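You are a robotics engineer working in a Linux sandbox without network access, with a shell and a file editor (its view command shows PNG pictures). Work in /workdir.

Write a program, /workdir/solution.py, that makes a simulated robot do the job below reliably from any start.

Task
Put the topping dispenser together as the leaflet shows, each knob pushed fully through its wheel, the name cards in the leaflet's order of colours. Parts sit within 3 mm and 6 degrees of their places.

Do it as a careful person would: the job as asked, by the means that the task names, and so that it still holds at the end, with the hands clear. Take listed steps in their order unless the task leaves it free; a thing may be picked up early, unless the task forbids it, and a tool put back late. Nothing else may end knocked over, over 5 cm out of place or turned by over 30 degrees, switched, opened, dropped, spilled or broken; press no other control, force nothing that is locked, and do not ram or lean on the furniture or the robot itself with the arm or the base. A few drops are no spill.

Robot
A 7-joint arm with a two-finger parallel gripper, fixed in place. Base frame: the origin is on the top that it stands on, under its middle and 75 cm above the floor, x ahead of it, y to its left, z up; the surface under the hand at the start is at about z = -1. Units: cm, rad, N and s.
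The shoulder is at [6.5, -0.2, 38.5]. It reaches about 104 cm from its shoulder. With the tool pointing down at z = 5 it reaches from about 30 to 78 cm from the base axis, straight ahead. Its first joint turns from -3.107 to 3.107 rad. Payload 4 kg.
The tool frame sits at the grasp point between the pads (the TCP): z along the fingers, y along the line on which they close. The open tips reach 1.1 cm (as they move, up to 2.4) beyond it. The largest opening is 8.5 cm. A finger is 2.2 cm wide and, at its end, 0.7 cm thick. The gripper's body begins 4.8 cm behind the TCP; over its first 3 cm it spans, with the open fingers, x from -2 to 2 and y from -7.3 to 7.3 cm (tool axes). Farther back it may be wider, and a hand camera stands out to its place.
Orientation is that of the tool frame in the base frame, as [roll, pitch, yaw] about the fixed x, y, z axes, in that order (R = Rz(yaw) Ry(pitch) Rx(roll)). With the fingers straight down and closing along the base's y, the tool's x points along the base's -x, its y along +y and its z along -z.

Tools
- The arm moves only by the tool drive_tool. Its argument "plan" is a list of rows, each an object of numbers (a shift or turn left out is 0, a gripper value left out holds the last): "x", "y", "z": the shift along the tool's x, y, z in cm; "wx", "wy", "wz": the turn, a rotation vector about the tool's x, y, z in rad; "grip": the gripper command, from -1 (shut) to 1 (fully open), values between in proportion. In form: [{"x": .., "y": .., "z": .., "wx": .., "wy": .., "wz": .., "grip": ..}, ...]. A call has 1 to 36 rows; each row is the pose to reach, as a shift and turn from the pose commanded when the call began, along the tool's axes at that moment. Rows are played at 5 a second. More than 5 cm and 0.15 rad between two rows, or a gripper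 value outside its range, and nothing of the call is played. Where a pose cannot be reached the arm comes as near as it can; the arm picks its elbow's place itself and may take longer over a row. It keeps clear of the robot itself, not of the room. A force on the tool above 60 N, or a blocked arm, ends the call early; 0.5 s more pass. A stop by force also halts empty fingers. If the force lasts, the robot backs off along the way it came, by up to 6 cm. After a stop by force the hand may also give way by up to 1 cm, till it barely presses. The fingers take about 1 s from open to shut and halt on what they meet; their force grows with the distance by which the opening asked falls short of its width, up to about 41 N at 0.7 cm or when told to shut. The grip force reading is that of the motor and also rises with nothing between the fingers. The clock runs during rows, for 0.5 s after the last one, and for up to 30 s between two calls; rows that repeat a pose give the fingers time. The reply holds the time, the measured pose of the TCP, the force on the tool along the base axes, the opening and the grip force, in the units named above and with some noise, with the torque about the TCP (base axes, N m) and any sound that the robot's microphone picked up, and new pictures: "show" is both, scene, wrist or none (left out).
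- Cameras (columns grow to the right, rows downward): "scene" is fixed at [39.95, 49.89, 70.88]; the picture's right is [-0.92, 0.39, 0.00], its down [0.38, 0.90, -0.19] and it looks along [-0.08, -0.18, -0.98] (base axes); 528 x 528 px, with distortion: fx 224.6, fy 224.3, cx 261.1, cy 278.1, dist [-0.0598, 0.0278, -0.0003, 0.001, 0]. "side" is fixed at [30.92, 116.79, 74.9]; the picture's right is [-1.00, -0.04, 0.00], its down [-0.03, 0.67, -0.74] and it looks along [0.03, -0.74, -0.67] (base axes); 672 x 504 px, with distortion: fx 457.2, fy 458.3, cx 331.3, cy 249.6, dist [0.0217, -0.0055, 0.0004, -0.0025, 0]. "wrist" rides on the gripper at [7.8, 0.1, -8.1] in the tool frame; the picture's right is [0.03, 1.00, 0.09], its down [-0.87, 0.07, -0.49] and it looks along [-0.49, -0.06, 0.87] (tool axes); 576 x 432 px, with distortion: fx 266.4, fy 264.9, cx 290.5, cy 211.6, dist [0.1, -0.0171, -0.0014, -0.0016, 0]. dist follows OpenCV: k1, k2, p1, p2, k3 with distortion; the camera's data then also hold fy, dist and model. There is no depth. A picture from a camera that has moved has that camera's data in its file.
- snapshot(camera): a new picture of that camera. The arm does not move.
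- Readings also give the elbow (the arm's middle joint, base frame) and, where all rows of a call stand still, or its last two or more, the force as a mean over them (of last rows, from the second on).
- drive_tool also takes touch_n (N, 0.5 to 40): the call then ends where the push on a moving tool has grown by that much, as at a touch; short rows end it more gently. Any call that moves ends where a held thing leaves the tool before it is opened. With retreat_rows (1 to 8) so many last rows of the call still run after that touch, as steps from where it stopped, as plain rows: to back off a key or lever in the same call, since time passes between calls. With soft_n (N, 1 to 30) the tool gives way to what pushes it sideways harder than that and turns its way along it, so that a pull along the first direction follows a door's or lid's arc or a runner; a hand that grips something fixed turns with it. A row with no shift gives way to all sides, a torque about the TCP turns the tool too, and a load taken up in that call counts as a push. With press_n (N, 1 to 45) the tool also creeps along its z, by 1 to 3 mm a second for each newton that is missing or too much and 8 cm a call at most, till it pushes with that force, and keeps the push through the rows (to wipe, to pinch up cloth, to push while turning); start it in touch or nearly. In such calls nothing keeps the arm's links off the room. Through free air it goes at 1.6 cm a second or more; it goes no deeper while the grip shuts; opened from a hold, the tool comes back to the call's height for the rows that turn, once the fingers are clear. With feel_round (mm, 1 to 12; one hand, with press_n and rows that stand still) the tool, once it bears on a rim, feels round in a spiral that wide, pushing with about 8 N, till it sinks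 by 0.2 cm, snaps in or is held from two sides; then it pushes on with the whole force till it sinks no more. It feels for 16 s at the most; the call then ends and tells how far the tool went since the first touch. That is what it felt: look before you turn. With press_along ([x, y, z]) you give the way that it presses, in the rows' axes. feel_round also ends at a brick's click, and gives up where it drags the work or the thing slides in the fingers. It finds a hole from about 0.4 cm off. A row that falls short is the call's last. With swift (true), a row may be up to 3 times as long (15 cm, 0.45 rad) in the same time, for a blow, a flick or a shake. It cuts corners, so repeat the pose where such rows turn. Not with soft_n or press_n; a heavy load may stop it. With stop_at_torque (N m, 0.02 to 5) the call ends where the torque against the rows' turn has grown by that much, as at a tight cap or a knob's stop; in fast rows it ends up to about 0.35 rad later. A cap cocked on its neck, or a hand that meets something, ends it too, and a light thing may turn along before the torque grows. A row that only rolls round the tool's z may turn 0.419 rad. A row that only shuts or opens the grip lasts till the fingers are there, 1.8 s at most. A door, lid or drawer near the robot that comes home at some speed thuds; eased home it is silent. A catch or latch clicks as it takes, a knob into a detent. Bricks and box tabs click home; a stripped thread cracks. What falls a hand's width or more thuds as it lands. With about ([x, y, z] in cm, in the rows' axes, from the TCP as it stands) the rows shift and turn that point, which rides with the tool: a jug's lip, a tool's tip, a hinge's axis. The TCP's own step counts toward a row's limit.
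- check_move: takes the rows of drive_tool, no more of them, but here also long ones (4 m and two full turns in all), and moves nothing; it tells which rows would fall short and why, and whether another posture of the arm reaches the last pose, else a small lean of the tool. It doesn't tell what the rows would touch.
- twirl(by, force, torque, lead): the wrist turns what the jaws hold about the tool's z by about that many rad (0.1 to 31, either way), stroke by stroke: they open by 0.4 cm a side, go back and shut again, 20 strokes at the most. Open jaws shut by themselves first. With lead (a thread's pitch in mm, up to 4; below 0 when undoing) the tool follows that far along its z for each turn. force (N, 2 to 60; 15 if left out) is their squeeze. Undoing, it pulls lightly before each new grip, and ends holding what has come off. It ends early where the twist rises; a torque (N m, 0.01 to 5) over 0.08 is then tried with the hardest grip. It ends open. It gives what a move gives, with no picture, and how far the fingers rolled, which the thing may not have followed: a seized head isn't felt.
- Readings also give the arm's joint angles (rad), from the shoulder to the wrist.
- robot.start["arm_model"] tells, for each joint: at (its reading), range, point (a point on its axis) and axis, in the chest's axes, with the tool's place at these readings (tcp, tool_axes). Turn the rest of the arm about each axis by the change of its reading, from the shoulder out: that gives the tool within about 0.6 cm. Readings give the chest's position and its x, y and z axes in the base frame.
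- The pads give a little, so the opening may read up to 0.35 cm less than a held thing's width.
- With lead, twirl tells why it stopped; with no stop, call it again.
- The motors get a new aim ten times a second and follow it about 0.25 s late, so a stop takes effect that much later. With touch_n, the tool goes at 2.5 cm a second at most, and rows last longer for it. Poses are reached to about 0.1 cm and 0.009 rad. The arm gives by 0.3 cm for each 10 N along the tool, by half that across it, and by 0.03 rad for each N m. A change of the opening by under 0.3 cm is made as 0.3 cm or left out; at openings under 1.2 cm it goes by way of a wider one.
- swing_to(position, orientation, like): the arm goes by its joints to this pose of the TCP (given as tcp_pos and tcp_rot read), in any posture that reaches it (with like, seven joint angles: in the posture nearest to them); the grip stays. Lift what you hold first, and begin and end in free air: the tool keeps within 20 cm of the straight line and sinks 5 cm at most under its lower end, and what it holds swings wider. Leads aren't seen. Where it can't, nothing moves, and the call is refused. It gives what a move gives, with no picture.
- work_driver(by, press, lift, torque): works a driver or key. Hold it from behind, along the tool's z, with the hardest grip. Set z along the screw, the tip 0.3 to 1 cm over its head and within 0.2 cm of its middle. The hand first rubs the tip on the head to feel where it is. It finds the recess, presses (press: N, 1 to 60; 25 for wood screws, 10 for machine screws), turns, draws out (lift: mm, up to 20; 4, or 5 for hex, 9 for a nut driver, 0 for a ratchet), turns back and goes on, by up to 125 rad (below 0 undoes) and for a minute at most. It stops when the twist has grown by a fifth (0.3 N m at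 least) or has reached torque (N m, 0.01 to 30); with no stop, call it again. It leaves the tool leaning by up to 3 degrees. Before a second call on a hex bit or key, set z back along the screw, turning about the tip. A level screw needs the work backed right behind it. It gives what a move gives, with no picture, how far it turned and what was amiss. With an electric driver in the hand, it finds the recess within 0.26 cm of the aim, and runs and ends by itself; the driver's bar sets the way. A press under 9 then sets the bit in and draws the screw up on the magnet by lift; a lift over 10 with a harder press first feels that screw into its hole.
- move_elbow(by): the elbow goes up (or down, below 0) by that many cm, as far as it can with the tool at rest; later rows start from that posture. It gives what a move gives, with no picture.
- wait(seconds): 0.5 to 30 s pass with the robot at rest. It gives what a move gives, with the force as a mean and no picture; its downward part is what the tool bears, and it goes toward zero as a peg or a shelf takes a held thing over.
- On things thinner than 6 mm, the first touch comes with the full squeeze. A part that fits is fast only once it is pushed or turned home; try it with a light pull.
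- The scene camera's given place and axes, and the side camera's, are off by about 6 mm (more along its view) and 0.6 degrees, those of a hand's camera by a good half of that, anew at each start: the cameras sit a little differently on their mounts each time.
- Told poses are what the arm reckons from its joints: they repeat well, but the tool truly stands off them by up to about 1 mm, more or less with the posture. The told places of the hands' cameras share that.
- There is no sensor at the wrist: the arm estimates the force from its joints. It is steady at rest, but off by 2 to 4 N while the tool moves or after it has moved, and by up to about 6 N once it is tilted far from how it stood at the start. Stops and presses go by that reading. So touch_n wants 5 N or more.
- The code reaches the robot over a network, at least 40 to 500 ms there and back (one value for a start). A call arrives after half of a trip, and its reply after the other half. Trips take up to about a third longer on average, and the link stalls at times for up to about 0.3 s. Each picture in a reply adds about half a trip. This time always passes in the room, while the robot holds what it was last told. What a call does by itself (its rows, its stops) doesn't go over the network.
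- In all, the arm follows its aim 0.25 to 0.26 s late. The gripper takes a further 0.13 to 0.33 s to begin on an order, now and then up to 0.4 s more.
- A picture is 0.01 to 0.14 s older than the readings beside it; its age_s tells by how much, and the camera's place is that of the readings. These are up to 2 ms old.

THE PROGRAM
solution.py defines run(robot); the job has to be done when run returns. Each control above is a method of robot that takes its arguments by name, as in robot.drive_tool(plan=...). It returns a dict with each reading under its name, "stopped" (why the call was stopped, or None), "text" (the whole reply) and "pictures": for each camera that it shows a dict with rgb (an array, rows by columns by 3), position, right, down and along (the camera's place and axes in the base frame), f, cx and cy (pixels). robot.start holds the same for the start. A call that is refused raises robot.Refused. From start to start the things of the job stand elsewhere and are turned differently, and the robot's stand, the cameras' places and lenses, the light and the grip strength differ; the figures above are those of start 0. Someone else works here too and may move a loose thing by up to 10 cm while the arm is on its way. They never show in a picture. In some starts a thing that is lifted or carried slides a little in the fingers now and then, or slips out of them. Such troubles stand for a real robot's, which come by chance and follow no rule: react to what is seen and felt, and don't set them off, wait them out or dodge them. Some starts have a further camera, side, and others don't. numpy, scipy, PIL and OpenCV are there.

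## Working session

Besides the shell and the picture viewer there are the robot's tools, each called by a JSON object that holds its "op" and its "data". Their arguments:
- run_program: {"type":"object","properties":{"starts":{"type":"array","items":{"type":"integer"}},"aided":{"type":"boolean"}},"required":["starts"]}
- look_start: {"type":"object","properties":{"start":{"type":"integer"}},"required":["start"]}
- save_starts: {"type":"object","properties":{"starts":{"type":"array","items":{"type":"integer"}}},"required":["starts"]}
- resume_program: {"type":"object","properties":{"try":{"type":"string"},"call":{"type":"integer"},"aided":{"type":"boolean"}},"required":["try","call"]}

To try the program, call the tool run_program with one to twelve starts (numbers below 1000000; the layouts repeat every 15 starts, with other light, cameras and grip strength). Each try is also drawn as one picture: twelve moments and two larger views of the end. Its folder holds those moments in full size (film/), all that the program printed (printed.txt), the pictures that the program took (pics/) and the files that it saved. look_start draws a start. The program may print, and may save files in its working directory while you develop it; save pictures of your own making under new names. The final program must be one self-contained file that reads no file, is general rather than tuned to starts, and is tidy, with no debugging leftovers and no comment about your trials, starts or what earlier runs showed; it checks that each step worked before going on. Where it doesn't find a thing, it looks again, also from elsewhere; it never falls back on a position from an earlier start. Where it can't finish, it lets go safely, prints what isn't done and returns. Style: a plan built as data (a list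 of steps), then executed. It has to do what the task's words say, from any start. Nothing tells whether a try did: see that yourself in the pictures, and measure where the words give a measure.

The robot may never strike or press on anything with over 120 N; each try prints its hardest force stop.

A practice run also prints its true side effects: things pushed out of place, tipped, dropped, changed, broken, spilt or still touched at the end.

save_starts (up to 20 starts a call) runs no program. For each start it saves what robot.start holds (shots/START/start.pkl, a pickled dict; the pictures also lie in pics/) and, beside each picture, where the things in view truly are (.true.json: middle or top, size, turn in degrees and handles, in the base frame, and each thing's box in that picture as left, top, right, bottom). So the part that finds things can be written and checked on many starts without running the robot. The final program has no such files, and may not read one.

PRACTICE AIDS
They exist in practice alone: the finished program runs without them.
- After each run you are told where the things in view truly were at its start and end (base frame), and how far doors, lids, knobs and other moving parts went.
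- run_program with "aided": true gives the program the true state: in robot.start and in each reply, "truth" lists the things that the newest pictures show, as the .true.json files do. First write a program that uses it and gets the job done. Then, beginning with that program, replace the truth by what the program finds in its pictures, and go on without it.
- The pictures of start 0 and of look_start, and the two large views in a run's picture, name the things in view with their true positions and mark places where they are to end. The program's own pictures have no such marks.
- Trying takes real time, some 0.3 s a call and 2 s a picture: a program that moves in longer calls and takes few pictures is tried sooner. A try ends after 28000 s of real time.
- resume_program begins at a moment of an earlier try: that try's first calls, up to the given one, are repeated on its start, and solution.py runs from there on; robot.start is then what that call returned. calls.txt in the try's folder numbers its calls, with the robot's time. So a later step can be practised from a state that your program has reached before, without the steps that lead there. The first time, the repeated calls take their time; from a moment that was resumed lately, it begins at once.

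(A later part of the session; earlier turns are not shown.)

```bash
cd /workdir; ls; ls runs | tail -12; wc -l src/*.py; cat dev/ln.sh; cat dev/harness.py
```

```text
dev
pics
runs
shots
solution.py
src
start0
v
044_start52
044_start53
044_start54
044_start55
046_start38
046_start45
046_start50
046_start56
046_start57
046_start58
046_start59
046_start60
   105 src/a_base.py
   122 src/b_shape.py
   122 src/c_parts.py
   424 src/d_view.py
   162 src/e_arm.py
   180 src/f_kinds.py
   301 src/g_bench.py
   151 src/h_hand.py
   235 src/i_survey.py
   168 src/j_choice.py
   446 src/k_job.py
    79 src/l_run.py
  2495 total
#!/bin/bash
# ln.sh run from to  (call numbers)
awk -v a="$2" -v b="$3" '{n=substr($1,2)+0} n>=a && n<=b' /workdir/runs/$1/log.txt | if [ -z "$ALL" ]; then grep -v "swing_to.*[0-9] *$" | awk '!/drive_tool/ || /touch_n|press_n|soft_n|stopped|left/'; else cat; fi | sed "s/{'position.*} //; s/the force on the tool changed by as much.*/TOUCH/; s/drive_tool//; s/{'touch_n': \([0-9]*\)}/t\1/; s/-0\.00/0/g; s/0\.00/0/g; s/-0\.0 /0 /g; s/ 0\.0 / 0 /g; s/ [0-9]*s\]//; s/  */ /g" | cut -c1-${W:-150}
from lib import *
import lib,traceback,time
R=None
def ORDER(k): return BAYS[::-1] if k in (HOPPER,LID) else BAYS
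def fmt(d): return ' '.join(f'{x:.2f}' for x in d[:3])+' / '+' '.join(f'{x/DEG:.1f}' for x in d[3:])
def name(t): return getattr(getattr(t,'kind',None),'name',type(t).__name__)
def save_state(h,tag,**extra):
    B=h.bench
    pickle.dump(dict(parts=[(p.kind.name,p.pose,p.bay,p.on is not None) for p in B.parts],table=B.table,spots=B.spots,foreign=B.foreign,cam=h.camera.pose,mount=h.mount,grip=h.arm.grip,
        reply={k:v for k,v in h.arm.reply.items() if k!='pictures'},held=h.held and (h.held.kind.name,h.held.pose),**extra),open(f'mine/{tag}.pkl','wb'))
def load_state(f,robot=None):
    S=pickle.load(open(f,'rb')); B=Bench(); B.parts=[Part(KINDS[n],p) for n,p,_,_ in S['parts']]; B.table=S['table']; B.spots=S.get('spots',[]); B.foreign=S.get('foreign',B.foreign)
    B.stand=(B.of(STAND)+[None])[0]
    for p,(_,_,bay,on) in zip(B.parts,S['parts']): p.bay=bay; p.on=B.stand if on else None
    h=Hand.__new__(Hand); h.bench=B; h.camera=Camera(); h.camera.pose=S['cam']; h.mount=S['mount']; h.held=S['held'] and Part(KINDS[S['held'][0]],S['held'][1])
    h.arm=Arm.__new__(Arm); h.arm.robot=robot; h.arm.grip=S['grip']; h.arm.holding=False; h.arm.note(dict(S['reply'],stopped=None))
    h.arm.holding=bool(h.held)
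    return h,S
def instrument(r):
    def wrap(cls,m,after):
        f=getattr(cls,m)
        def g(self,*a,**k):
            post=after(self,*a)
            try: out=f(self,*a,**k)
            except Trouble as t:
                if not getattr(t,'said',0):
                    r.say('TROUBLE in',m,str(t)); t.said=1
                if m=='advance': print(f'[{r.n}] {a[0]}: {t}')
                raise
            if callable(post): post(out)
            return out
        setattr(cls,m,g)
    def keep():
        if os.path.exists(f'mine/{r.n:03d}.png'): save_state(r.hand,f'{r.n:03d}')
    def held(s,v,*a):
        p=s.hand.held.pose
        return lambda o:(r.say('  held',o and round(o,2),fmt(difference(inverse(s.hand.held.pose),inverse(p)))),keep())
    def stand(s,v):
        a=s.bench.stand.pose
        return lambda o:(r.say('  stand',round(o,2),fmt(difference(a,s.bench.stand.pose))),keep())
    def host(s,v,step):
        h=s.bench.host(step.kind,step.bay); b=h.pose
        if h is not s.bench.stand: return lambda o:(r.say('  host',round(o,2),fmt(difference(b,h.pose))),keep())
    def settle(s,part,views,*a):
        p=part.pose
        if part not in s.parts: return lambda o:setattr(part,'merit',o)
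        return lambda o:(r.say('  settle',part.kind.name,round(o,2),fmt(difference(p,part.pose))),keep())
    wrap(Fitter,'see_held',held); wrap(Fitter,'see_host',host); wrap(Fitter,'see_stand',stand); wrap(Bench,'settle',settle)
    wrap(Fitter,'measure',lambda s,step,p,*a:lambda o:(r.say('  measure',step,round(o,2),fmt(s.bench.off_seat(p))),keep()))
    wrap(Fitter,'grip',lambda s,p,g:r.say(' take',p.kind.name,p.place[:3,3].round(1),'tilt',round(tilt(p.place@g.pose)/DEG),'w',g.width))
    def ins(s,step,twin,*a):
        tool=s.tool_for(step,twin); r.say(' insert tilt',round(tilt(tool)/DEG),tool[:3,3].round(2)); seat=s.bench.seat(step.kind,step.bay); n=r.n
        return lambda o:r.say(' inserted',step,'probes',(r.n-n+2)//4,((s.arm.pose[:3,3]-tool[:3,3])@seat[:3,:3]).round(2))
    wrap(Fitter,'insert',ins); wrap(Fitter,'lay_down',lambda s,p:r.say(' lay_down',p[:3,3].round(1)))
    def drive(s,step,twin,*a):
        r.drive=(s.bench.seat(KNOB,step.bay),twin@inverse(s.hand.held.pose),[]); r.say(' drive tilt',round(tilt(s.arm.pose)/DEG))
        return lambda o:r.say(' driven',*r.drive[2])
    def stroke(s,step):
        seat,grasp,L=r.drive; arm=s.arm; d=[difference(seat,p@inverse(grasp)) for p in (arm.pose,arm.aim)]; f=np.array(arm.reply['force'])@seat[:3,:3]
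        def post(o):
            L.append(f'{o[0]:.{1+(o[0]<0.7)}f}/{o[1]:.0f}/{o[2]:.0f}'); r.say(f'    push arm {d[0][1]:.2f} short {o[0]:.2f} lean {o[1]:.1f} kink {o[2]:.1f} dip {-d[1][3]/DEG:.1f} F {-f[1]:.0f} give {d[1][1]-d[0][1]:.2f} Fz {f[2]:.0f} w {arm.opening:.2f} head',apply(s.hand.held.pose,KNOB_HEAD*Y)[::2].round(2)); keep()
        return post
    wrap(Fitter,'drive',drive); wrap(Fitter,'see_knob_and_chute',stroke)
    wrap(Fitter,'see_wheel',lambda s,*a:lambda o:s.hand.held and r.say(f'  wheel {o[0]:.2f} {o[1]/DEG:.0f}'))
    wrap(Bench,'search',lambda s,k,*a:lambda o:(len(a)<3 or a[2]) and r.say(' search',k.name,[(p.middle.round(0).tolist(),np.round(getattr(p,'merit',0),2).tolist()) for p in o],f'cpu {time.process_time():.0f}'))
    wrap(Bench,'leads',lambda s,k,v,*a:lambda o:(r.say(' leads',k.name,len(v),[(round(float(m),2),p.middle.round(1).tolist()) for m,p in o[:3]],f'cpu {time.process_time():.0f}'),keep()))
    wrap(Survey,'accept',lambda s,p:lambda o:(r.say(' accept',p.kind.name,p.middle.round(1),'up',p.pose[2,:3].round(2)),keep()))
    for c,m in ((Hand,'go'),(Hand,'look_at'),(Fitter,'advance'),(Fitter,'put_aside')): wrap(c,m,lambda *a:None)
    wrap(Survey,'look_again',lambda s,p:(r.say(' look_again',p.round(1)),save_state(s.hand,f'again{r.n}',n=r.n,colours=r.colours)))
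    wrap(Survey,'read_colours',lambda s:lambda o:(setattr(r,'colours',o),r.say(o)))
    def step(s,st):
        k=r.k=r.__dict__.get('k',-1)+1; r.say('STEP',k,st,time.strftime('%H:%M:%S')); save_state(s.hand,f'step{k}',colours=r.colours,n=r.n)
    wrap(Job,'carry_out',step); wrap(Job,'finish',lambda s:(r.say('FINISH'),save_state(s.hand,'step99',colours=r.colours,n=r.n)))
    wrap(Hand,'look',lambda s:lambda o:(setattr(r,'hand',s),keep()))
def impatient(r):
    f,g,depth=Job.carry_out,Hand.look,[0]
    def carry(s,st):
        depth[0]+=1; o=f(s,st); depth[0]-=1
        if o and not depth[0]: s.finish(); raise RuntimeError(f'NOT DONE {st} {o}')
        return o
    def look(s):
        if r.n>1350 or time.process_time()>1100: raise RuntimeError('TOO LONG')
        return g(s)
    Job.carry_out,Hand.look=carry,look
def job_from(h):
    j=Job.__new__(Job); j.bench,j.hand,j.survey,j.fitter=h.bench,h,Survey(h),Fitter(h); return j
def scene_at(run,n):
    """the view of call n, with the state after its fits"""
    d,R=records(run); h,S=load_state(f'{d}/mine/{n:03d}.pkl'); p=picture(d,R,n)
    v=View(p,h.camera,[Body(finger_shape(round(h.arm.opening,1)),told_pose(p)@inverse(h.mount))]); v.n=n
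    if h.held: h.held.on=v.riders[0]
    return h,v
def show(run,ns,cols=3,sc=0.9,out='a.png',zoom=1,raw=False):
    ims=[]
    for n in ns:
        r=run
        if isinstance(n,tuple): r,n=n
        h,v=scene_at(r,n); P=h.bench.parts+[h.held]*bool(h.held)
        im=overlay(v,[] if raw else [p for p in P if p.kind not in (ROBOT,LEAFLET)],P,sc=zoom,crop=False)
        if zoom>1:
            c=np.int32(v.project(apply(v.riders[0].pose,(0,0,4)))*zoom); x,y=np.clip(c-(288,216),0,np.array(im.shape[1::-1])-(576,432)); im=np.ascontiguousarray(im[y:y+432,x:x+576])
        cv2.putText(im,f'{r} {n}',(5,20),0,0.6,(255,0,255),2); ims.append(im)
    mont(ims,cols,sc,out)
def crops(run,ns,box,sc=2,cols=3,out='a.png',gamma=0.8):
    d,R=records(run); ims=[]
    for n in ns:
        im=np.ascontiguousarray(picture(d,R,n)['rgb'][box[1]:box[3],box[0]:box[2]]); im=cv2.resize(im,None,fx=sc,fy=sc,interpolation=cv2.INTER_CUBIC); im=(255*(im/255.)**gamma).astype(np.uint8); cv2.putText(im,f'{n}',(5,20),0,0.6,(255,0,255),2); ims.append(im)
    mont(ims,cols,1,out)
def wire(v,pieces,pose=np.eye(4),im=None,col=(255,0,255),gamma=0.6):
    if im is None: im=np.ascontiguousarray((255*(v.rgb/255.)**gamma).astype(np.uint8))
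    for pc in pieces:
        for a,b in pc.edges():
            q=v.project(apply(pose,np.linspace(a,b,40))); ok=v.shows(q,-50)
            for i in range(39):
                if ok[i] and ok[i+1]: cv2.line(im,tuple(np.int32(q[i]+.5)),tuple(np.int32(q[i+1]+.5)),col,1)
    return im
```

```bash
cd /workdir; cat src/i_survey.py src/l_run.py; cat runs/046_start56/printed.txt | head -50
```

```text
# ----------------------------------------------------------------------------------------------
# Looking round for the things
# ----------------------------------------------------------------------------------------------

WORK_AREA = (-52, 60), (-42, 24)  # in the stand's frame
ON_TABLE, ON_TRAY = [TRAY, CATCHER, LID, CHUTE, WHEEL, HOPPER], [*CARDS.values(), KNOB]


def fallen(kind):
    """How a thing may lie that has been dropped or moved."""
    return dict(rests=kind.rests, slacks=[(0.05, 0), (0.4, 25 / kind.shape.radius)])


class Survey:
    def __init__(self, hand):
        self.hand, self.bench, self.views = hand, hand.bench, []
        self.doubts = []  # leads that a close look didn't bear out

    def take_stock(self):
        bench = self.bench
        bench.headroom = 29.0
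        self.find_stand()
        self.overlook(33, 42, -Z)
        self.calibrate()
        if not self.insist(lambda: self.search([LEAFLET], lambda _: squares(bench.stand.pose, (-30, 66), (-6, 44), 14))):
            raise Trouble("the leaflet wasn't found")
        bench.headroom = 13.0
        self.circle_stand()
        self.calibrate()
        self.insist(lambda: self.search(ON_TABLE, self.anywhere))
        bench.headroom = 0.0
        for tray in bench.of(TRAY):
            for direction in ((0, 0.6, -1), (0, -0.4, -1)):
                self.glance(tray.middle, 26, along(tray.pose[:3, :3] @ direction))
        for kind in ON_TRAY:
            for region in self.on_tray(kind):
                bench.search(kind, self.views, region, kind.count, 0.66)
        self.map_table()
        self.look_everywhere()

    def map_table(self):
        """Finds where the table is bare, but for the things of the job: there it shows even and in its tint."""
        bench = self.bench
        points = bench.tiles(*(np.array(WORK_AREA) + (-8, 8)), 2)
        seen, bare = np.zeros((2, len(points)))
        for view in self.views:
            sight, pixels = points - view.pose[:3, 3], view.project(points)
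            open_to_view = view.shows(pixels) & (unit(sight)[:, 2] < -0.6)
            for offset in np.c_[polygon(1.2, 4), np.zeros(4)]:
                open_to_view &= view.expect(points + offset, bench.parts + view.riders)[1] == NOTHING
            seen += open_to_view
            bare += open_to_view & (sample(view.table_mask, pixels[None])[0] > 0)
        own = np.min([part.kind.hull.distance(apply(inverse(part.place), points)) for part in bench.parts
                      if part.kind not in (ROBOT, LEAFLET)], 0) < 3
        free = own | (bare > 0.45 * seen)
        bench.spots, bench.foreign = points[free], points[~free]

    def look_again(self, spot):
        """Looks round a spot, and searches for whatever is missing or no longer where it was."""
        def near(kind):
            slide = 14 if kind.shape.radius > 10 else 6
            return self.perches(kind, spot, 20) + [squares(frame(spot), 12, 12, slide, **fallen(kind))]

        bench, spot = self.bench, np.array([*spot[:2], self.bench.table])
        self.views, self.doubts = [], []
        bench.headroom = 13.0
        for direction in ((0, 0, -1), (0.5, 0.3, -1), (-0.5, 0.3, -1), (0, -0.5, -1)):
            self.glance(spot, 34, along(bench.stand.pose[:3, :3] @ direction))
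        for part in [part for part in bench.parts if part.kind in ON_TABLE + ON_TRAY and part.on is None]:
            others = [other for other in bench.parts if other is not part and other.kind is not TRAY]
            views = [view for view in self.views if view.share_seen(part.corners, others) > 0.9]
            if len(views) > 1 and bench.settle(part, views, 0.02) < bench.SURE:
                bench.parts.remove(part)
        self.check_stand()
        self.track_down(near)
        bench.headroom = 0.0

    def look_everywhere(self):
        """Searches the whole table for what is missing. In the end a doubtful find is better than none."""
        self.bench.headroom = 13.0
        self.insist(lambda: self.track_down(lambda kind: self.perches(kind) + [self.anywhere(kind, **fallen(kind))]))
        for merit, part in ranked(self.doubts):
            if merit > 0.55 and self.bench.missing(part.kind) and not self.bench.overlaps(part):
                self.accept(part)
        self.bench.headroom = 0.0

    def check_stand(self):
        """Follows the stand, with all that is on it, if it has been moved."""
        bench, stand, before, everything = self.bench, self.bench.stand, self.bench.stand.pose, self.bench.parts
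        views = [view for view in self.views if view.share_seen(stand.corners) > 0.6]
        if len(views) > 1 and bench.settle(stand, views, 0.01) < bench.SURE:
            bench.parts = [part for part in everything if stand not in (part, part.on)]
            found = bench.search(STAND, views, squares(before, 0, 0, 14, slacks=[(0.01, 0)]))
            stand.pose, bench.parts = found[0].pose if found else before, everything

    def glance(self, target, distance, dislike):
        with contextlib.suppress(Trouble):
            self.views.append(self.hand.look_at(target, distance, dislike))

    def overlook(self, spacing, distance, direction):
        for spot in self.bench.tiles(*WORK_AREA, spacing):
            self.glance(spot, distance, along(self.bench.stand.pose[:3, :3] @ direction))

    def circle_stand(self):
        poses = []
        for bay in (0, 1, 1, 0, -1, -1):
            self.glance(apply(self.bench.stand.pose, (bay * 7, -2, 7)), 24, unlike(poses))
            poses.append(self.hand.arm.pose)

    def find_stand(self):
        """Sweeps high over the table till the stand shows."""
        bench, side = self.bench, math.copysign(1, self.hand.arm.pose[1, 3])
        region = squares(shift(34), 14, 42, 14, slacks=[(0.8, 0)])
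        for bearing in (25, 60, -25, 0, -60, 90, -90):
            facing = frame(SHOULDER * (1, 1, 0)) @ turn(Z, side * bearing * DEG)
            self.hand.go(facing @ shift(46, 0, 40) @ turn(Z, side * 90 * DEG) @ turn(Y, -15 * DEG) @ POINTING_DOWN)
            self.views.append(self.hand.look())
            for stand in bench.search(STAND, self.views[-1:], region):
                self.glance(stand.middle, 42, along(-Z))
                if bench.settle(stand, self.views[-1:], 0.8, STAND.lookalikes) > 0.6:
                    bench.stand = stand
                    return bench.level()
                bench.parts.remove(stand)
        raise Trouble("the stand wasn't found")

    def calibrate(self):
        """Finds the camera's error of mounting and the table's height from all views of the stand."""
        bench = self.bench
        beliefs = [Belief(bench.stand, 1.5, (0.02, 0.02, 3)), Belief(self.hand.camera, (0.3, 0.3, 0.6), 0.4)]
        for reaches in ((16, 12, 8, 5), (8, 4, 2.5, 2)):
            agreement = fit([(view, bench.stand) for view in self.views], beliefs, bench.parts, reaches)
        if agreement < bench.SURE:
            raise Trouble("the stand can't be made out")
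        bench.level()

    def anywhere(self, kind, **how):
        return squares(self.bench.stand.pose, *WORK_AREA, 14 if kind.shape.radius > 10 else 7, **how)

    def on_tray(self, kind):
        y, z, slide = (-7, 2.25, 4.5) if kind is KNOB else (0, 0.45, 0.8)
        return [Region(apply(tray.pose, [(x, y, 0) for x in (-7.6, 0, 7.6)]), slide, [shift(z=z)], [tray])
                for tray in self.bench.of(TRAY) if kind in ON_TRAY]

    def perches(self, kind, spot=SHOULDER, within=math.inf):
        """The regions near a spot where a thing may lie above the table: on the tray and on the stand."""
        stand, rests = self.bench.stand, [moved(rest, STAND_TOP * Z) for rest in kind.rests[:3]]
        top = Region(apply(stand.pose, np.outer(BAYS, PITCH * X)), 6, rests + [frame(CHUTE.seat)] * (kind is CHUTE),
                     [stand], fallen(kind)["slacks"])
        return [region for region in self.on_tray(kind) + [top] * (kind in STACK)
                if cdist([spot[:2]], region.spots[:, :2]).min() < within]

    def insist(self, search):
        """Takes more views from elsewhere till a search succeeds. False if it doesn't."""
        for direction in ((0.3, 0.4, -1), (-0.3, -0.3, -1)):
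            if self.bench.missing(CATCHER) and np.mean([view.glare.mean() for view in self.views] or 0) > 0.06:
                self.look_from_afar(CATCHER)
            if search():
                return True
            self.overlook(25, 36, direction)
        return search()

    def look_from_afar(self, kind):
        """Searches the scene camera's picture for a white thing, which is lost in the glare of the hand's."""
        bench, view = self.bench, View(self.hand.arm.robot.snapshot(camera="scene")["pictures"]["scene"], Camera())
        belief, known = Belief(view.camera, (0.6, 0.6, 1.2), 0.6), bench.without(bench.of(ROBOT)).parts
        for reaches in ((10, 8, 5, 4), (4, 2.5, 2)):
            fit([(view, part) for part in known], [belief], bench.parts, reaches)
        bench.search(kind, [view], self.anywhere(kind), least=0.55)

    def search(self, kinds, where):
        """Searches the views for things that lie as they usually do. True if none is missing then."""
        for kind in kinds:
            self.bench.search(kind, self.views, where(kind), self.bench.missing(kind))
        return not any(map(self.bench.missing, kinds))

    def track_down(self, where):
        """Follows up the likeliest places of the missing things. True if none is missing then."""
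        bench = self.bench
        for kind in filter(bench.missing, ON_TABLE + ON_TRAY):
            enough = len(self.doubts) + 3
            for merit, part in bench.leads(kind, self.views, where(kind)):
                if not bench.missing(kind) or merit < 0.4 or len(self.doubts) == enough:
                    break
                if not bench.overlaps(part) and all(math.dist(part.middle, doubt.middle) > 3
                                                    for _, doubt in self.doubts if doubt.kind is kind):
                    self.follow_up(merit, part)
        return not any(map(bench.missing, ON_TABLE + ON_TRAY))

    def follow_up(self, merit, part):
        """Takes a lead as found, after a close look from three sides unless it is beyond doubt."""
        kind, known = part.kind, len(self.views)
        if merit < 0.85:
            for direction in np.c_[polygon(0.6, 3), -np.ones(3)]:
                self.glance(part.middle, 28, along(direction))
            views = self.views[known:] + self.bench.best_views(self.views[:known], part.middle, 3, 2)
            regions = self.perches(kind, part.middle, 7) + [Region(part.middle[None], 4, **fallen(kind))]
            merit, part = (views and self.bench.leads(kind, views, regions, [part]) or [(0, part)])[0]
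        if merit > 0.62 and not self.bench.overlaps(part):
            self.accept(part)
        else:
            self.doubts.append((merit, part))

    def accept(self, part):
        """Takes note of a part that was found. A card that lies flat is turned so that its light name is up."""
        def lightness(pose):
            face = 0.2 * np.sign(pose[2, 1]) * Y
            return sum(sample(view.rgb, view.project(apply(pose, CARD_NAME + face))).mean() for view in views)

        self.bench.parts.append(part)
        if part.kind in CARDS.values():
            views = self.bench.best_views(self.views, part.middle, 3, 3)
            part.pose = max(part.pose, part.pose @ shift(z=3.4) @ turn(Y, math.pi),
                            key=lightness if abs(part.pose[2, 2]) < 0.94 else lambda pose: pose[2, 2])

    def read_colours(self):
        """The cards' colours in the leaflet's picture from above, from left to right."""
        def colour_at(x, y, half_width):
            patch = np.stack([*np.meshgrid(np.linspace(-half_width, half_width, 25) + x, np.linspace(-0.15, 0.15, 5) + y),
                              np.zeros((5, 25))], -1)
            return np.median(sample(view.rgb, view.project(apply(leaflet.pose @ LEAFLET_PAGE, patch))).mean(0), 0) + 1

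        leaflet, = self.bench.of(LEAFLET)
        for direction, distance in (((0, 0.6, -1), 22), ((0.3, 0.4, -1), 19), ((-0.3, 0.9, -1), 25), ((0, 0.2, -1), 30)):
            self.glance(apply(leaflet.pose @ LEAFLET_PAGE, LEAFLET_STRIPS[1]), distance,
                        along(leaflet.pose[:3, :3] @ direction))
            view = self.views[-1]
            self.bench.settle(leaflet, [view] + self.bench.best_views(self.views[:-1], leaflet.middle, 15, 2))
            grey = np.median([colour_at(x, y, 0.6) for x, y, _ in np.array(LEAFLET_STRIPS[:2]) + 2.8 * X], 0)
            hues = [hue(np.log(colour_at(x, y, 1.2) / grey)) for x, y, _ in LEAFLET_STRIPS]
            for order in itertools.permutations(CARD_COLOURS):
                if all(seen @ unit(hue(np.log(CARD_COLOURS[name]))) > max(0.75 * np.linalg.norm(seen), 0.04)
                       for seen, name in zip(hues, order)):
                    return order
        raise Trouble("the leaflet's order of colours can't be read")

# ----------------------------------------------------------------------------------------------
# The job
# ----------------------------------------------------------------------------------------------

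TRIES = 12


def make_plan(colours, bays):
    """The leaflet's steps in its order; then the outer parts once more, to see that they still sit."""
    chutes, wheels, knobs, hoppers, lids = ([Step(kind, bay, STACK[:k]) for bay in bays(kind)]
                                            for k, kind in enumerate(STACK))
    catcher, cards = Step(CATCHER, 0), [Step(CARDS[colour], bay) for bay, colour in zip(BAYS, colours)]
    return [catcher, Step(LID), *chutes, *wheels, *knobs, Step(HOPPER), *hoppers, *lids, *cards, catcher, *lids]


class Job:
    def __init__(self, robot):
        self.bench = Bench()
        self.hand = Hand(robot, self.bench)
        self.survey, self.fitter = Survey(self.hand), Fitter(self.hand)

    def carry_out(self, step):
        """Works at a step till it is seen to be done. Returns None, or why it isn't."""
        if not all(self.bench.fitted(kind, step.bay) for kind in step.needs):
            return "an earlier part is missing"
        troubles = ["it doesn't sit in its place"]
        for _ in range(TRIES):
            try:
                self.empty_hand()
                if self.fitter.advance(step):
                    return None
            except Trouble as trouble:
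                troubles.append(str(trouble))
                self.recover(step, self.hand.arm.pose[:3, 3] if trouble.spot is None else trouble.spot)
                if troubles.count(str(trouble)) > (1 if self.bench.missing(step.kind) else 3):
                    break
                if step.needs and not self.bench.fitted(step.kind, step.bay) \
                        and self.carry_out(Step(step.kind.host, step.bay)):
                    return "an earlier part has come off"
        return troubles[-1]

    def empty_hand(self):
        if self.hand.arm.holding:
            self.fitter.put_aside()
        elif self.hand.held:
            self.hand.arm.set_opening(self.hand.arm.opening + 1.2)
        self.hand.held = None

    def recover(self, step, spot):
        """Frees the hand and sees how things stand where the trouble was."""
        for _ in range(2):
            with contextlib.suppress(Trouble):
                self.empty_hand()
                self.fitter.look_into(step, spot)
                self.survey.look_again(spot)
                return self.survey.look_everywhere()

    def finish(self):
        """Leaves the hand empty and high above everything."""
        with contextlib.suppress(Trouble):
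            self.empty_hand()
            pose = self.hand.arm.pose
            self.hand.go(within_reach(moved(pose, Z * max(36 - pose[2, 3], 0))))


def run(robot):
    job = Job(robot)
    try:
        job.survey.take_stock()
        plan = make_plan(job.survey.read_colours(), job.bench.far_bays_first)
    except Trouble as trouble:
        plan = []
        print(f"Nothing is done: {trouble}.")
    reasons = {step: job.carry_out(step) for step in plan}
    job.finish()
    for step, reason in reasons.items():
        if reason:
            print(f"Not done: {step}: {reason}.")
Nothing is done: the stand can't be made out.
```

```bash
cd /workdir; ALL=1 dev/ln.sh 046_start56 0 30; ls runs/046_start56 runs/046_start56/mine; cat dev/lib.py | head -120
```

```text
[1 swing_to 0 [ 47.76 -19.37 40.01] F [-0.9, -0.9, -0.1] w 8.53 0 
[2 search stand [] cpu 4
[3 swing_to 0 [ 28.97 -39.83 39.97] F [0.3, 1.8, -0.3] w 8.53 0 
[4 search stand [([28.0, -20.0, 2.0], 0.51)] cpu 6
[5 swing_to 0 [ 30.96 -16.5 34.24] F [0.4, -1.1, 0.3] w 8.53 0.1 
[6 settle stand 0.6 -0.31 -0.12 0.18 / -0.1 0 0.3
[7 swing_to 0 [47.8 22.76 30.16] F [-0.9, -0.3, 1.2] w 8.53 0 
[9 swing_to 0 [63.06 -6.56 30.13] F [-1.1, 2.4, 0.4] w 8.53 0.1 
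[11 swing_to 0 [ 43.3 -19.98 30.15] F [0.7, 1.1, 0.7] w 8.53 0.1 
[13 swing_to 0 [36.97 2.05 31.28] F [-1.7, 0.3, 1.6] w 8.53 0 
[14 swing_to 0 [22.55 10.12 30.11] F [-0.7, -0.8, -0.1] w 8.53 0.1 
[16 swing_to 0 [18.3 -9.14 30.1 ] F [0.0, 0.6, 0.2] w 8.53 0 
[17 swing_to 0 [ 3.69 -11.09 30.12] F [0.8, -0.5, 0.5] w 8.53 0.1 
[19 swing_to 0 [ 21.69 -35.51 30.14] F [-1.5, 1.3, 0.9] w 8.53 0.1 
[21 swing_to 0 [ -1.77 -47.72 30.1 ] F [1.3, 0.4, -0.1] w 8.53 0.1 
[23 swing_to 0 [-18.18 -21.98 30.17] F [0.4, -0.9, 0.0] w 8.53 0 
[24 FINISH
[25 swing_to 0 [-18.16 -21.98 36.05] F [-0.6, 0.1, -1.6] w 8.53 0.1 
runs/046_start56:
calls.txt
film
film.png
log.txt
mine
pics
printed.txt
rec.pkl
solution.py

runs/046_start56/mine:
000.png
002.pkl
002.png
004.pkl
004.png
006.pkl
006.png
008.pkl
008.png
010.pkl
010.png
012.pkl
012.png
015.pkl
015.png
018.pkl
018.png
020.pkl
020.png
022.pkl
022.png
024.pkl
024.png
step99.pkl
import os
for _k in ("OMP_NUM_THREADS","OPENBLAS_NUM_THREADS"): os.environ[_k]="1"
import glob,pickle,json,sys,os
from PIL import Image
_src=''.join(open(f).read() for f in sorted(glob.glob('/workdir/src/*.py')))
import hashlib
_f=f'/tmp/src_{hashlib.md5(_src.encode()).hexdigest()[:4]}.py'; open(_f,'w').write(_src)
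exec(compile(_src,_f,'exec'))
np.set_printoptions(precision=3,suppress=True,linewidth=170)
def tool_of(o): return frame(o['tcp_pos'],Rotation.from_euler('xyz',o['tcp_rot']).as_matrix())
def pkv(run,n,cam):
    f=glob.glob(f'/workdir/runs/{run}*/m_{n:02d}_*.pkl')[0]
    o=pickle.load(open(f,'rb'))
    v=View(list(o['pictures'].values())[0],cam,[Body(Shape(fingers(o['gripper_width']),0.25),tool_of(o))]); v.o=o; v.name=f.split('/')[-1]
    return v
def overlay(view,bodies,others=(),sc=2,crop=True,gamma=0.8):
    im=cv2.resize(view.rgb,None,fx=sc,fy=sc,interpolation=cv2.INTER_CUBIC); im=(255*(im/255.)**gamma).astype(np.uint8)
    allp=[]
    for b in bodies:
        o=Outline(view,b,others,most=2000)
        if not len(o.points): continue
        o.search(2.5); r=o.residuals()[0]; px=o.locate()[1]; allp.append(px)
        for p,s,m in zip(px,o.strength,r):
            col=(255,0,0) if s==0 else (0,255,0) if abs(m)<0.7 else (255,255,0)
            q=(p+0.5)*sc-0.5
            cv2.circle(im,(int(round(q[0])),int(round(q[1]))),1,col,-1)
    if crop and allp:
        a=np.vstack(allp); lo=np.maximum(a.min(0)-25,0)*sc; hi=(a.max(0)+25)*sc
        im=im[int(lo[1]):int(hi[1]),int(lo[0]):int(hi[0])]
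    return np.ascontiguousarray(im)
def mont(ims,cols,sc,out):
    ims=[cv2.resize(i,None,fx=sc,fy=sc,interpolation=cv2.INTER_CUBIC if sc>1 else cv2.INTER_AREA) if sc!=1 else i for i in ims]
    rows=[ims[i:i+cols] for i in range(0,len(ims),cols)]
    W=np.zeros((sum(max(i.shape[0] for i in r) for r in rows),max(sum(i.shape[1] for i in r) for r in rows),3),np.uint8); y=0
    for r in rows:
        x=0
        for i in r: W[y:y+i.shape[0],x:x+i.shape[1]]=i; x+=i.shape[1]
        y+=max(i.shape[0] for i in r)
    Image.fromarray(W).save('/workdir/v/'+out)
def plane(v,pose,ax,at,ur,vr,s=40,grid=1.0,gamma=0.7):
    """view rectified on the plane axis ax = at of pose; first other axis to the right, second upward"""
    a=np.arange(ur[0],ur[1],1/s);b=np.arange(vr[1],vr[0],-1/s)
    A,B=np.meshgrid(a,b); P=np.insert(np.stack([A,B],-1),ax,at,axis=-1)
    uv=v.project(apply(pose,P)).astype(np.float32)
    im=cv2.remap(v.rgb,uv[...,0],uv[...,1],cv2.INTER_CUBIC); im=(255*(im/255.)**gamma).astype(np.uint8)
    xs=np.arange(np.ceil(ur[0]/grid)*grid,ur[1],grid); ys=np.arange(np.ceil(vr[0]/grid)*grid,vr[1],grid)
    for x in xs:
        for y in ys:
            cv2.drawMarker(im,(int(round((x-ur[0])*s)),int(round((vr[1]-y)*s))),(255,0,255) if abs(x)<1e-6 or abs(y)<1e-6 else (255,255,0),cv2.MARKER_CROSS,5,1)
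        cv2.putText(im,f'{x:g}',(int((x-ur[0])*s)-4,12),0,0.4,(255,0,0),1)
    for y in ys: cv2.putText(im,f'{y:g}',(1,int((vr[1]-y)*s)+4),0,0.4,(255,0,0),1)
    return im
def edge_report(sight,others=(),reach=4,minn=6):
    """per straight edge: the 2-dof offset that the views ask for"""
    G={}
    for v,b in sight:
        o=Outline(v,b,others,most=5000)
        if not len(o.points): continue
        o.search(reach); r,J,_=o.residuals()
        for p,t,s,m,j in zip(o.points,o.tangents,o.strength,r,J):
            if s<0.3: continue
            t=t*np.sign(t[np.abs(t).argmax()]); base=p-t*(p@t)
            G.setdefault((tuple(t.round(2)+0.),tuple(base.round(2)+0.)),[]).append((m,*j[:3]))
    for k,L in sorted(G.items()):
        if len(L)<minn: continue
        L=np.array(L); w=np.ones(len(L))
        for _ in range(6):
            N=L[:,1:].T@(L[:,1:]*w[:,None])+np.eye(3)*4; d=np.linalg.solve(N,L[:,1:].T@(L[:,0]*w)); w=1/(1+((L[:,0]-L[:,1:]@d)/0.5)**2)
        print(np.array(k[0]),np.array(k[1]),'n',len(L),'->',(np.array(k[1])+d).round(2),'sd',np.sqrt(np.diag(np.linalg.inv(N))).round(2))
def rest(x,y,z,yaw): return shift(x,y,z)@turn(Z,yaw*DEG)
def truth(s):
    T={}
    for f in glob.glob(f'/workdir/shots/{s%15}/pics/*.true.json'):
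        for t in json.load(open(f))['things']: T[(t['name'],tuple(t['centre']))]=t
    return list(T.values())
def true_stand(s):
    t=[t for t in truth(s) if 'stand' in t['name']][0]
    return rest(t['centre'][0],t['centre'][1],t['foot_top_z'][0],t['yaw'])@shift(0,1.3,0)

KINDS={k.name:k for k in [STAND,TRAY,LEAFLET,CATCHER,CHUTE,WHEEL,KNOB,HOPPER,LID,ROBOT,*CARDS.values()]}
class Proxy:
    """records the calls"""
    def __init__(s,robot,n=0): s.r=robot; s.start=robot.start; s.Refused=robot.Refused; s.n=n; s.log=open('log.txt','w',buffering=1); s.rec=open('rec.pkl','wb'); s.dump('start',{},robot.start); s.t=0
    def dump(s,name,kw,o):
        if 'wrist' in o.get('pictures',{}): os.makedirs('mine',exist_ok=True); cv2.imwrite(f'mine/{s.n:03d}.png',np.asarray(o['pictures']['wrist']['rgb'],np.uint8)[...,::-1],[cv2.IMWRITE_PNG_COMPRESSION,1])
        o=dict(o); o['pictures']={c:{k:v for k,v in p.items() if k!='rgb'} for c,p in o.get('pictures',{}).items()}
        pickle.dump((s.n,name,kw,o),s.rec); s.rec.flush()
    def say(s,*a): print(f'[{s.n} {s.t:.0f}s]',*a,file=s.log)
    def __getattr__(s,name):
        def call(**kw):
            o=getattr(s.r,name)(**kw); s.n+=1; s.dump(name,kw,o); s.t=o.get('time',s.t)
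            if name!='snapshot':
                s.say('   ',name,len(kw.get('plan',[])),{k:v for k,v in kw.items() if k!='plan'} or '',np.round(o['tcp_pos'],2),'F',o['force'],'w',o['gripper_width'],o['grip_force'],o['stopped'] or '')
            return o
        return call
def records(run):
    d=glob.glob(f'/workdir/runs/{run}*')[0]; f=open(d+'/rec.pkl','rb'); R={}
    while True:
        try: n,name,kw,o=pickle.load(f)
        except EOFError: return d,R
        R[n]=(name,kw,o)
def picture(d,R,n):
    p=dict(R[n][2]['pictures']['wrist']); p['rgb']=np.array(Image.open(f'{d}/mine/{n:03d}.png').convert('RGB')); return p
def all_views(run,cam,mount=None):
    d,R=records(run); V={}; w=8.5
    if mount is None: mount=inverse(tool_of(R[0][2]))@told_pose(R[0][2]['pictures']['wrist'])
    for n,(name,kw,o) in R.items():
        w=o.get('gripper_width',w)
        if name=='snapshot':
            p=picture(d,R,n); V[n]=View(p,cam,[Body(finger_shape(round(w,1)),told_pose(p)@inverse(mount))]); V[n].n=n
    return V
def calibrated(run):
    s=int(run.split('start')[1]); cam=Camera(); B=Bench(); V=all_views(run,cam); vs=list(V.values())[:22]
    B.stand=Part(STAND,true_stand(s)); B.parts.append(B.stand)
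    bel=[Belief(B.stand,1.5,(0.02,0.02,3)),Belief(cam,(0.3,0.3,0.6),0.4)]
    for r in ((16,12,8,5),(8,4,2.5,2)): a=fit([(v,B.stand) for v in vs],bel,B.parts,r)
    B.level(); return s,cam,B,V
def true_parts(s,kind,table):
    z={'wheel':2.05,'knob':2.25,'card':0.4}.get(kind.name.split()[-1],0)
    return [Part(kind,rest(*t['centre'][:2],table+z,t['yaw'])) for t in truth(s) if t['name'].endswith(kind.name.split()[-1])]
```

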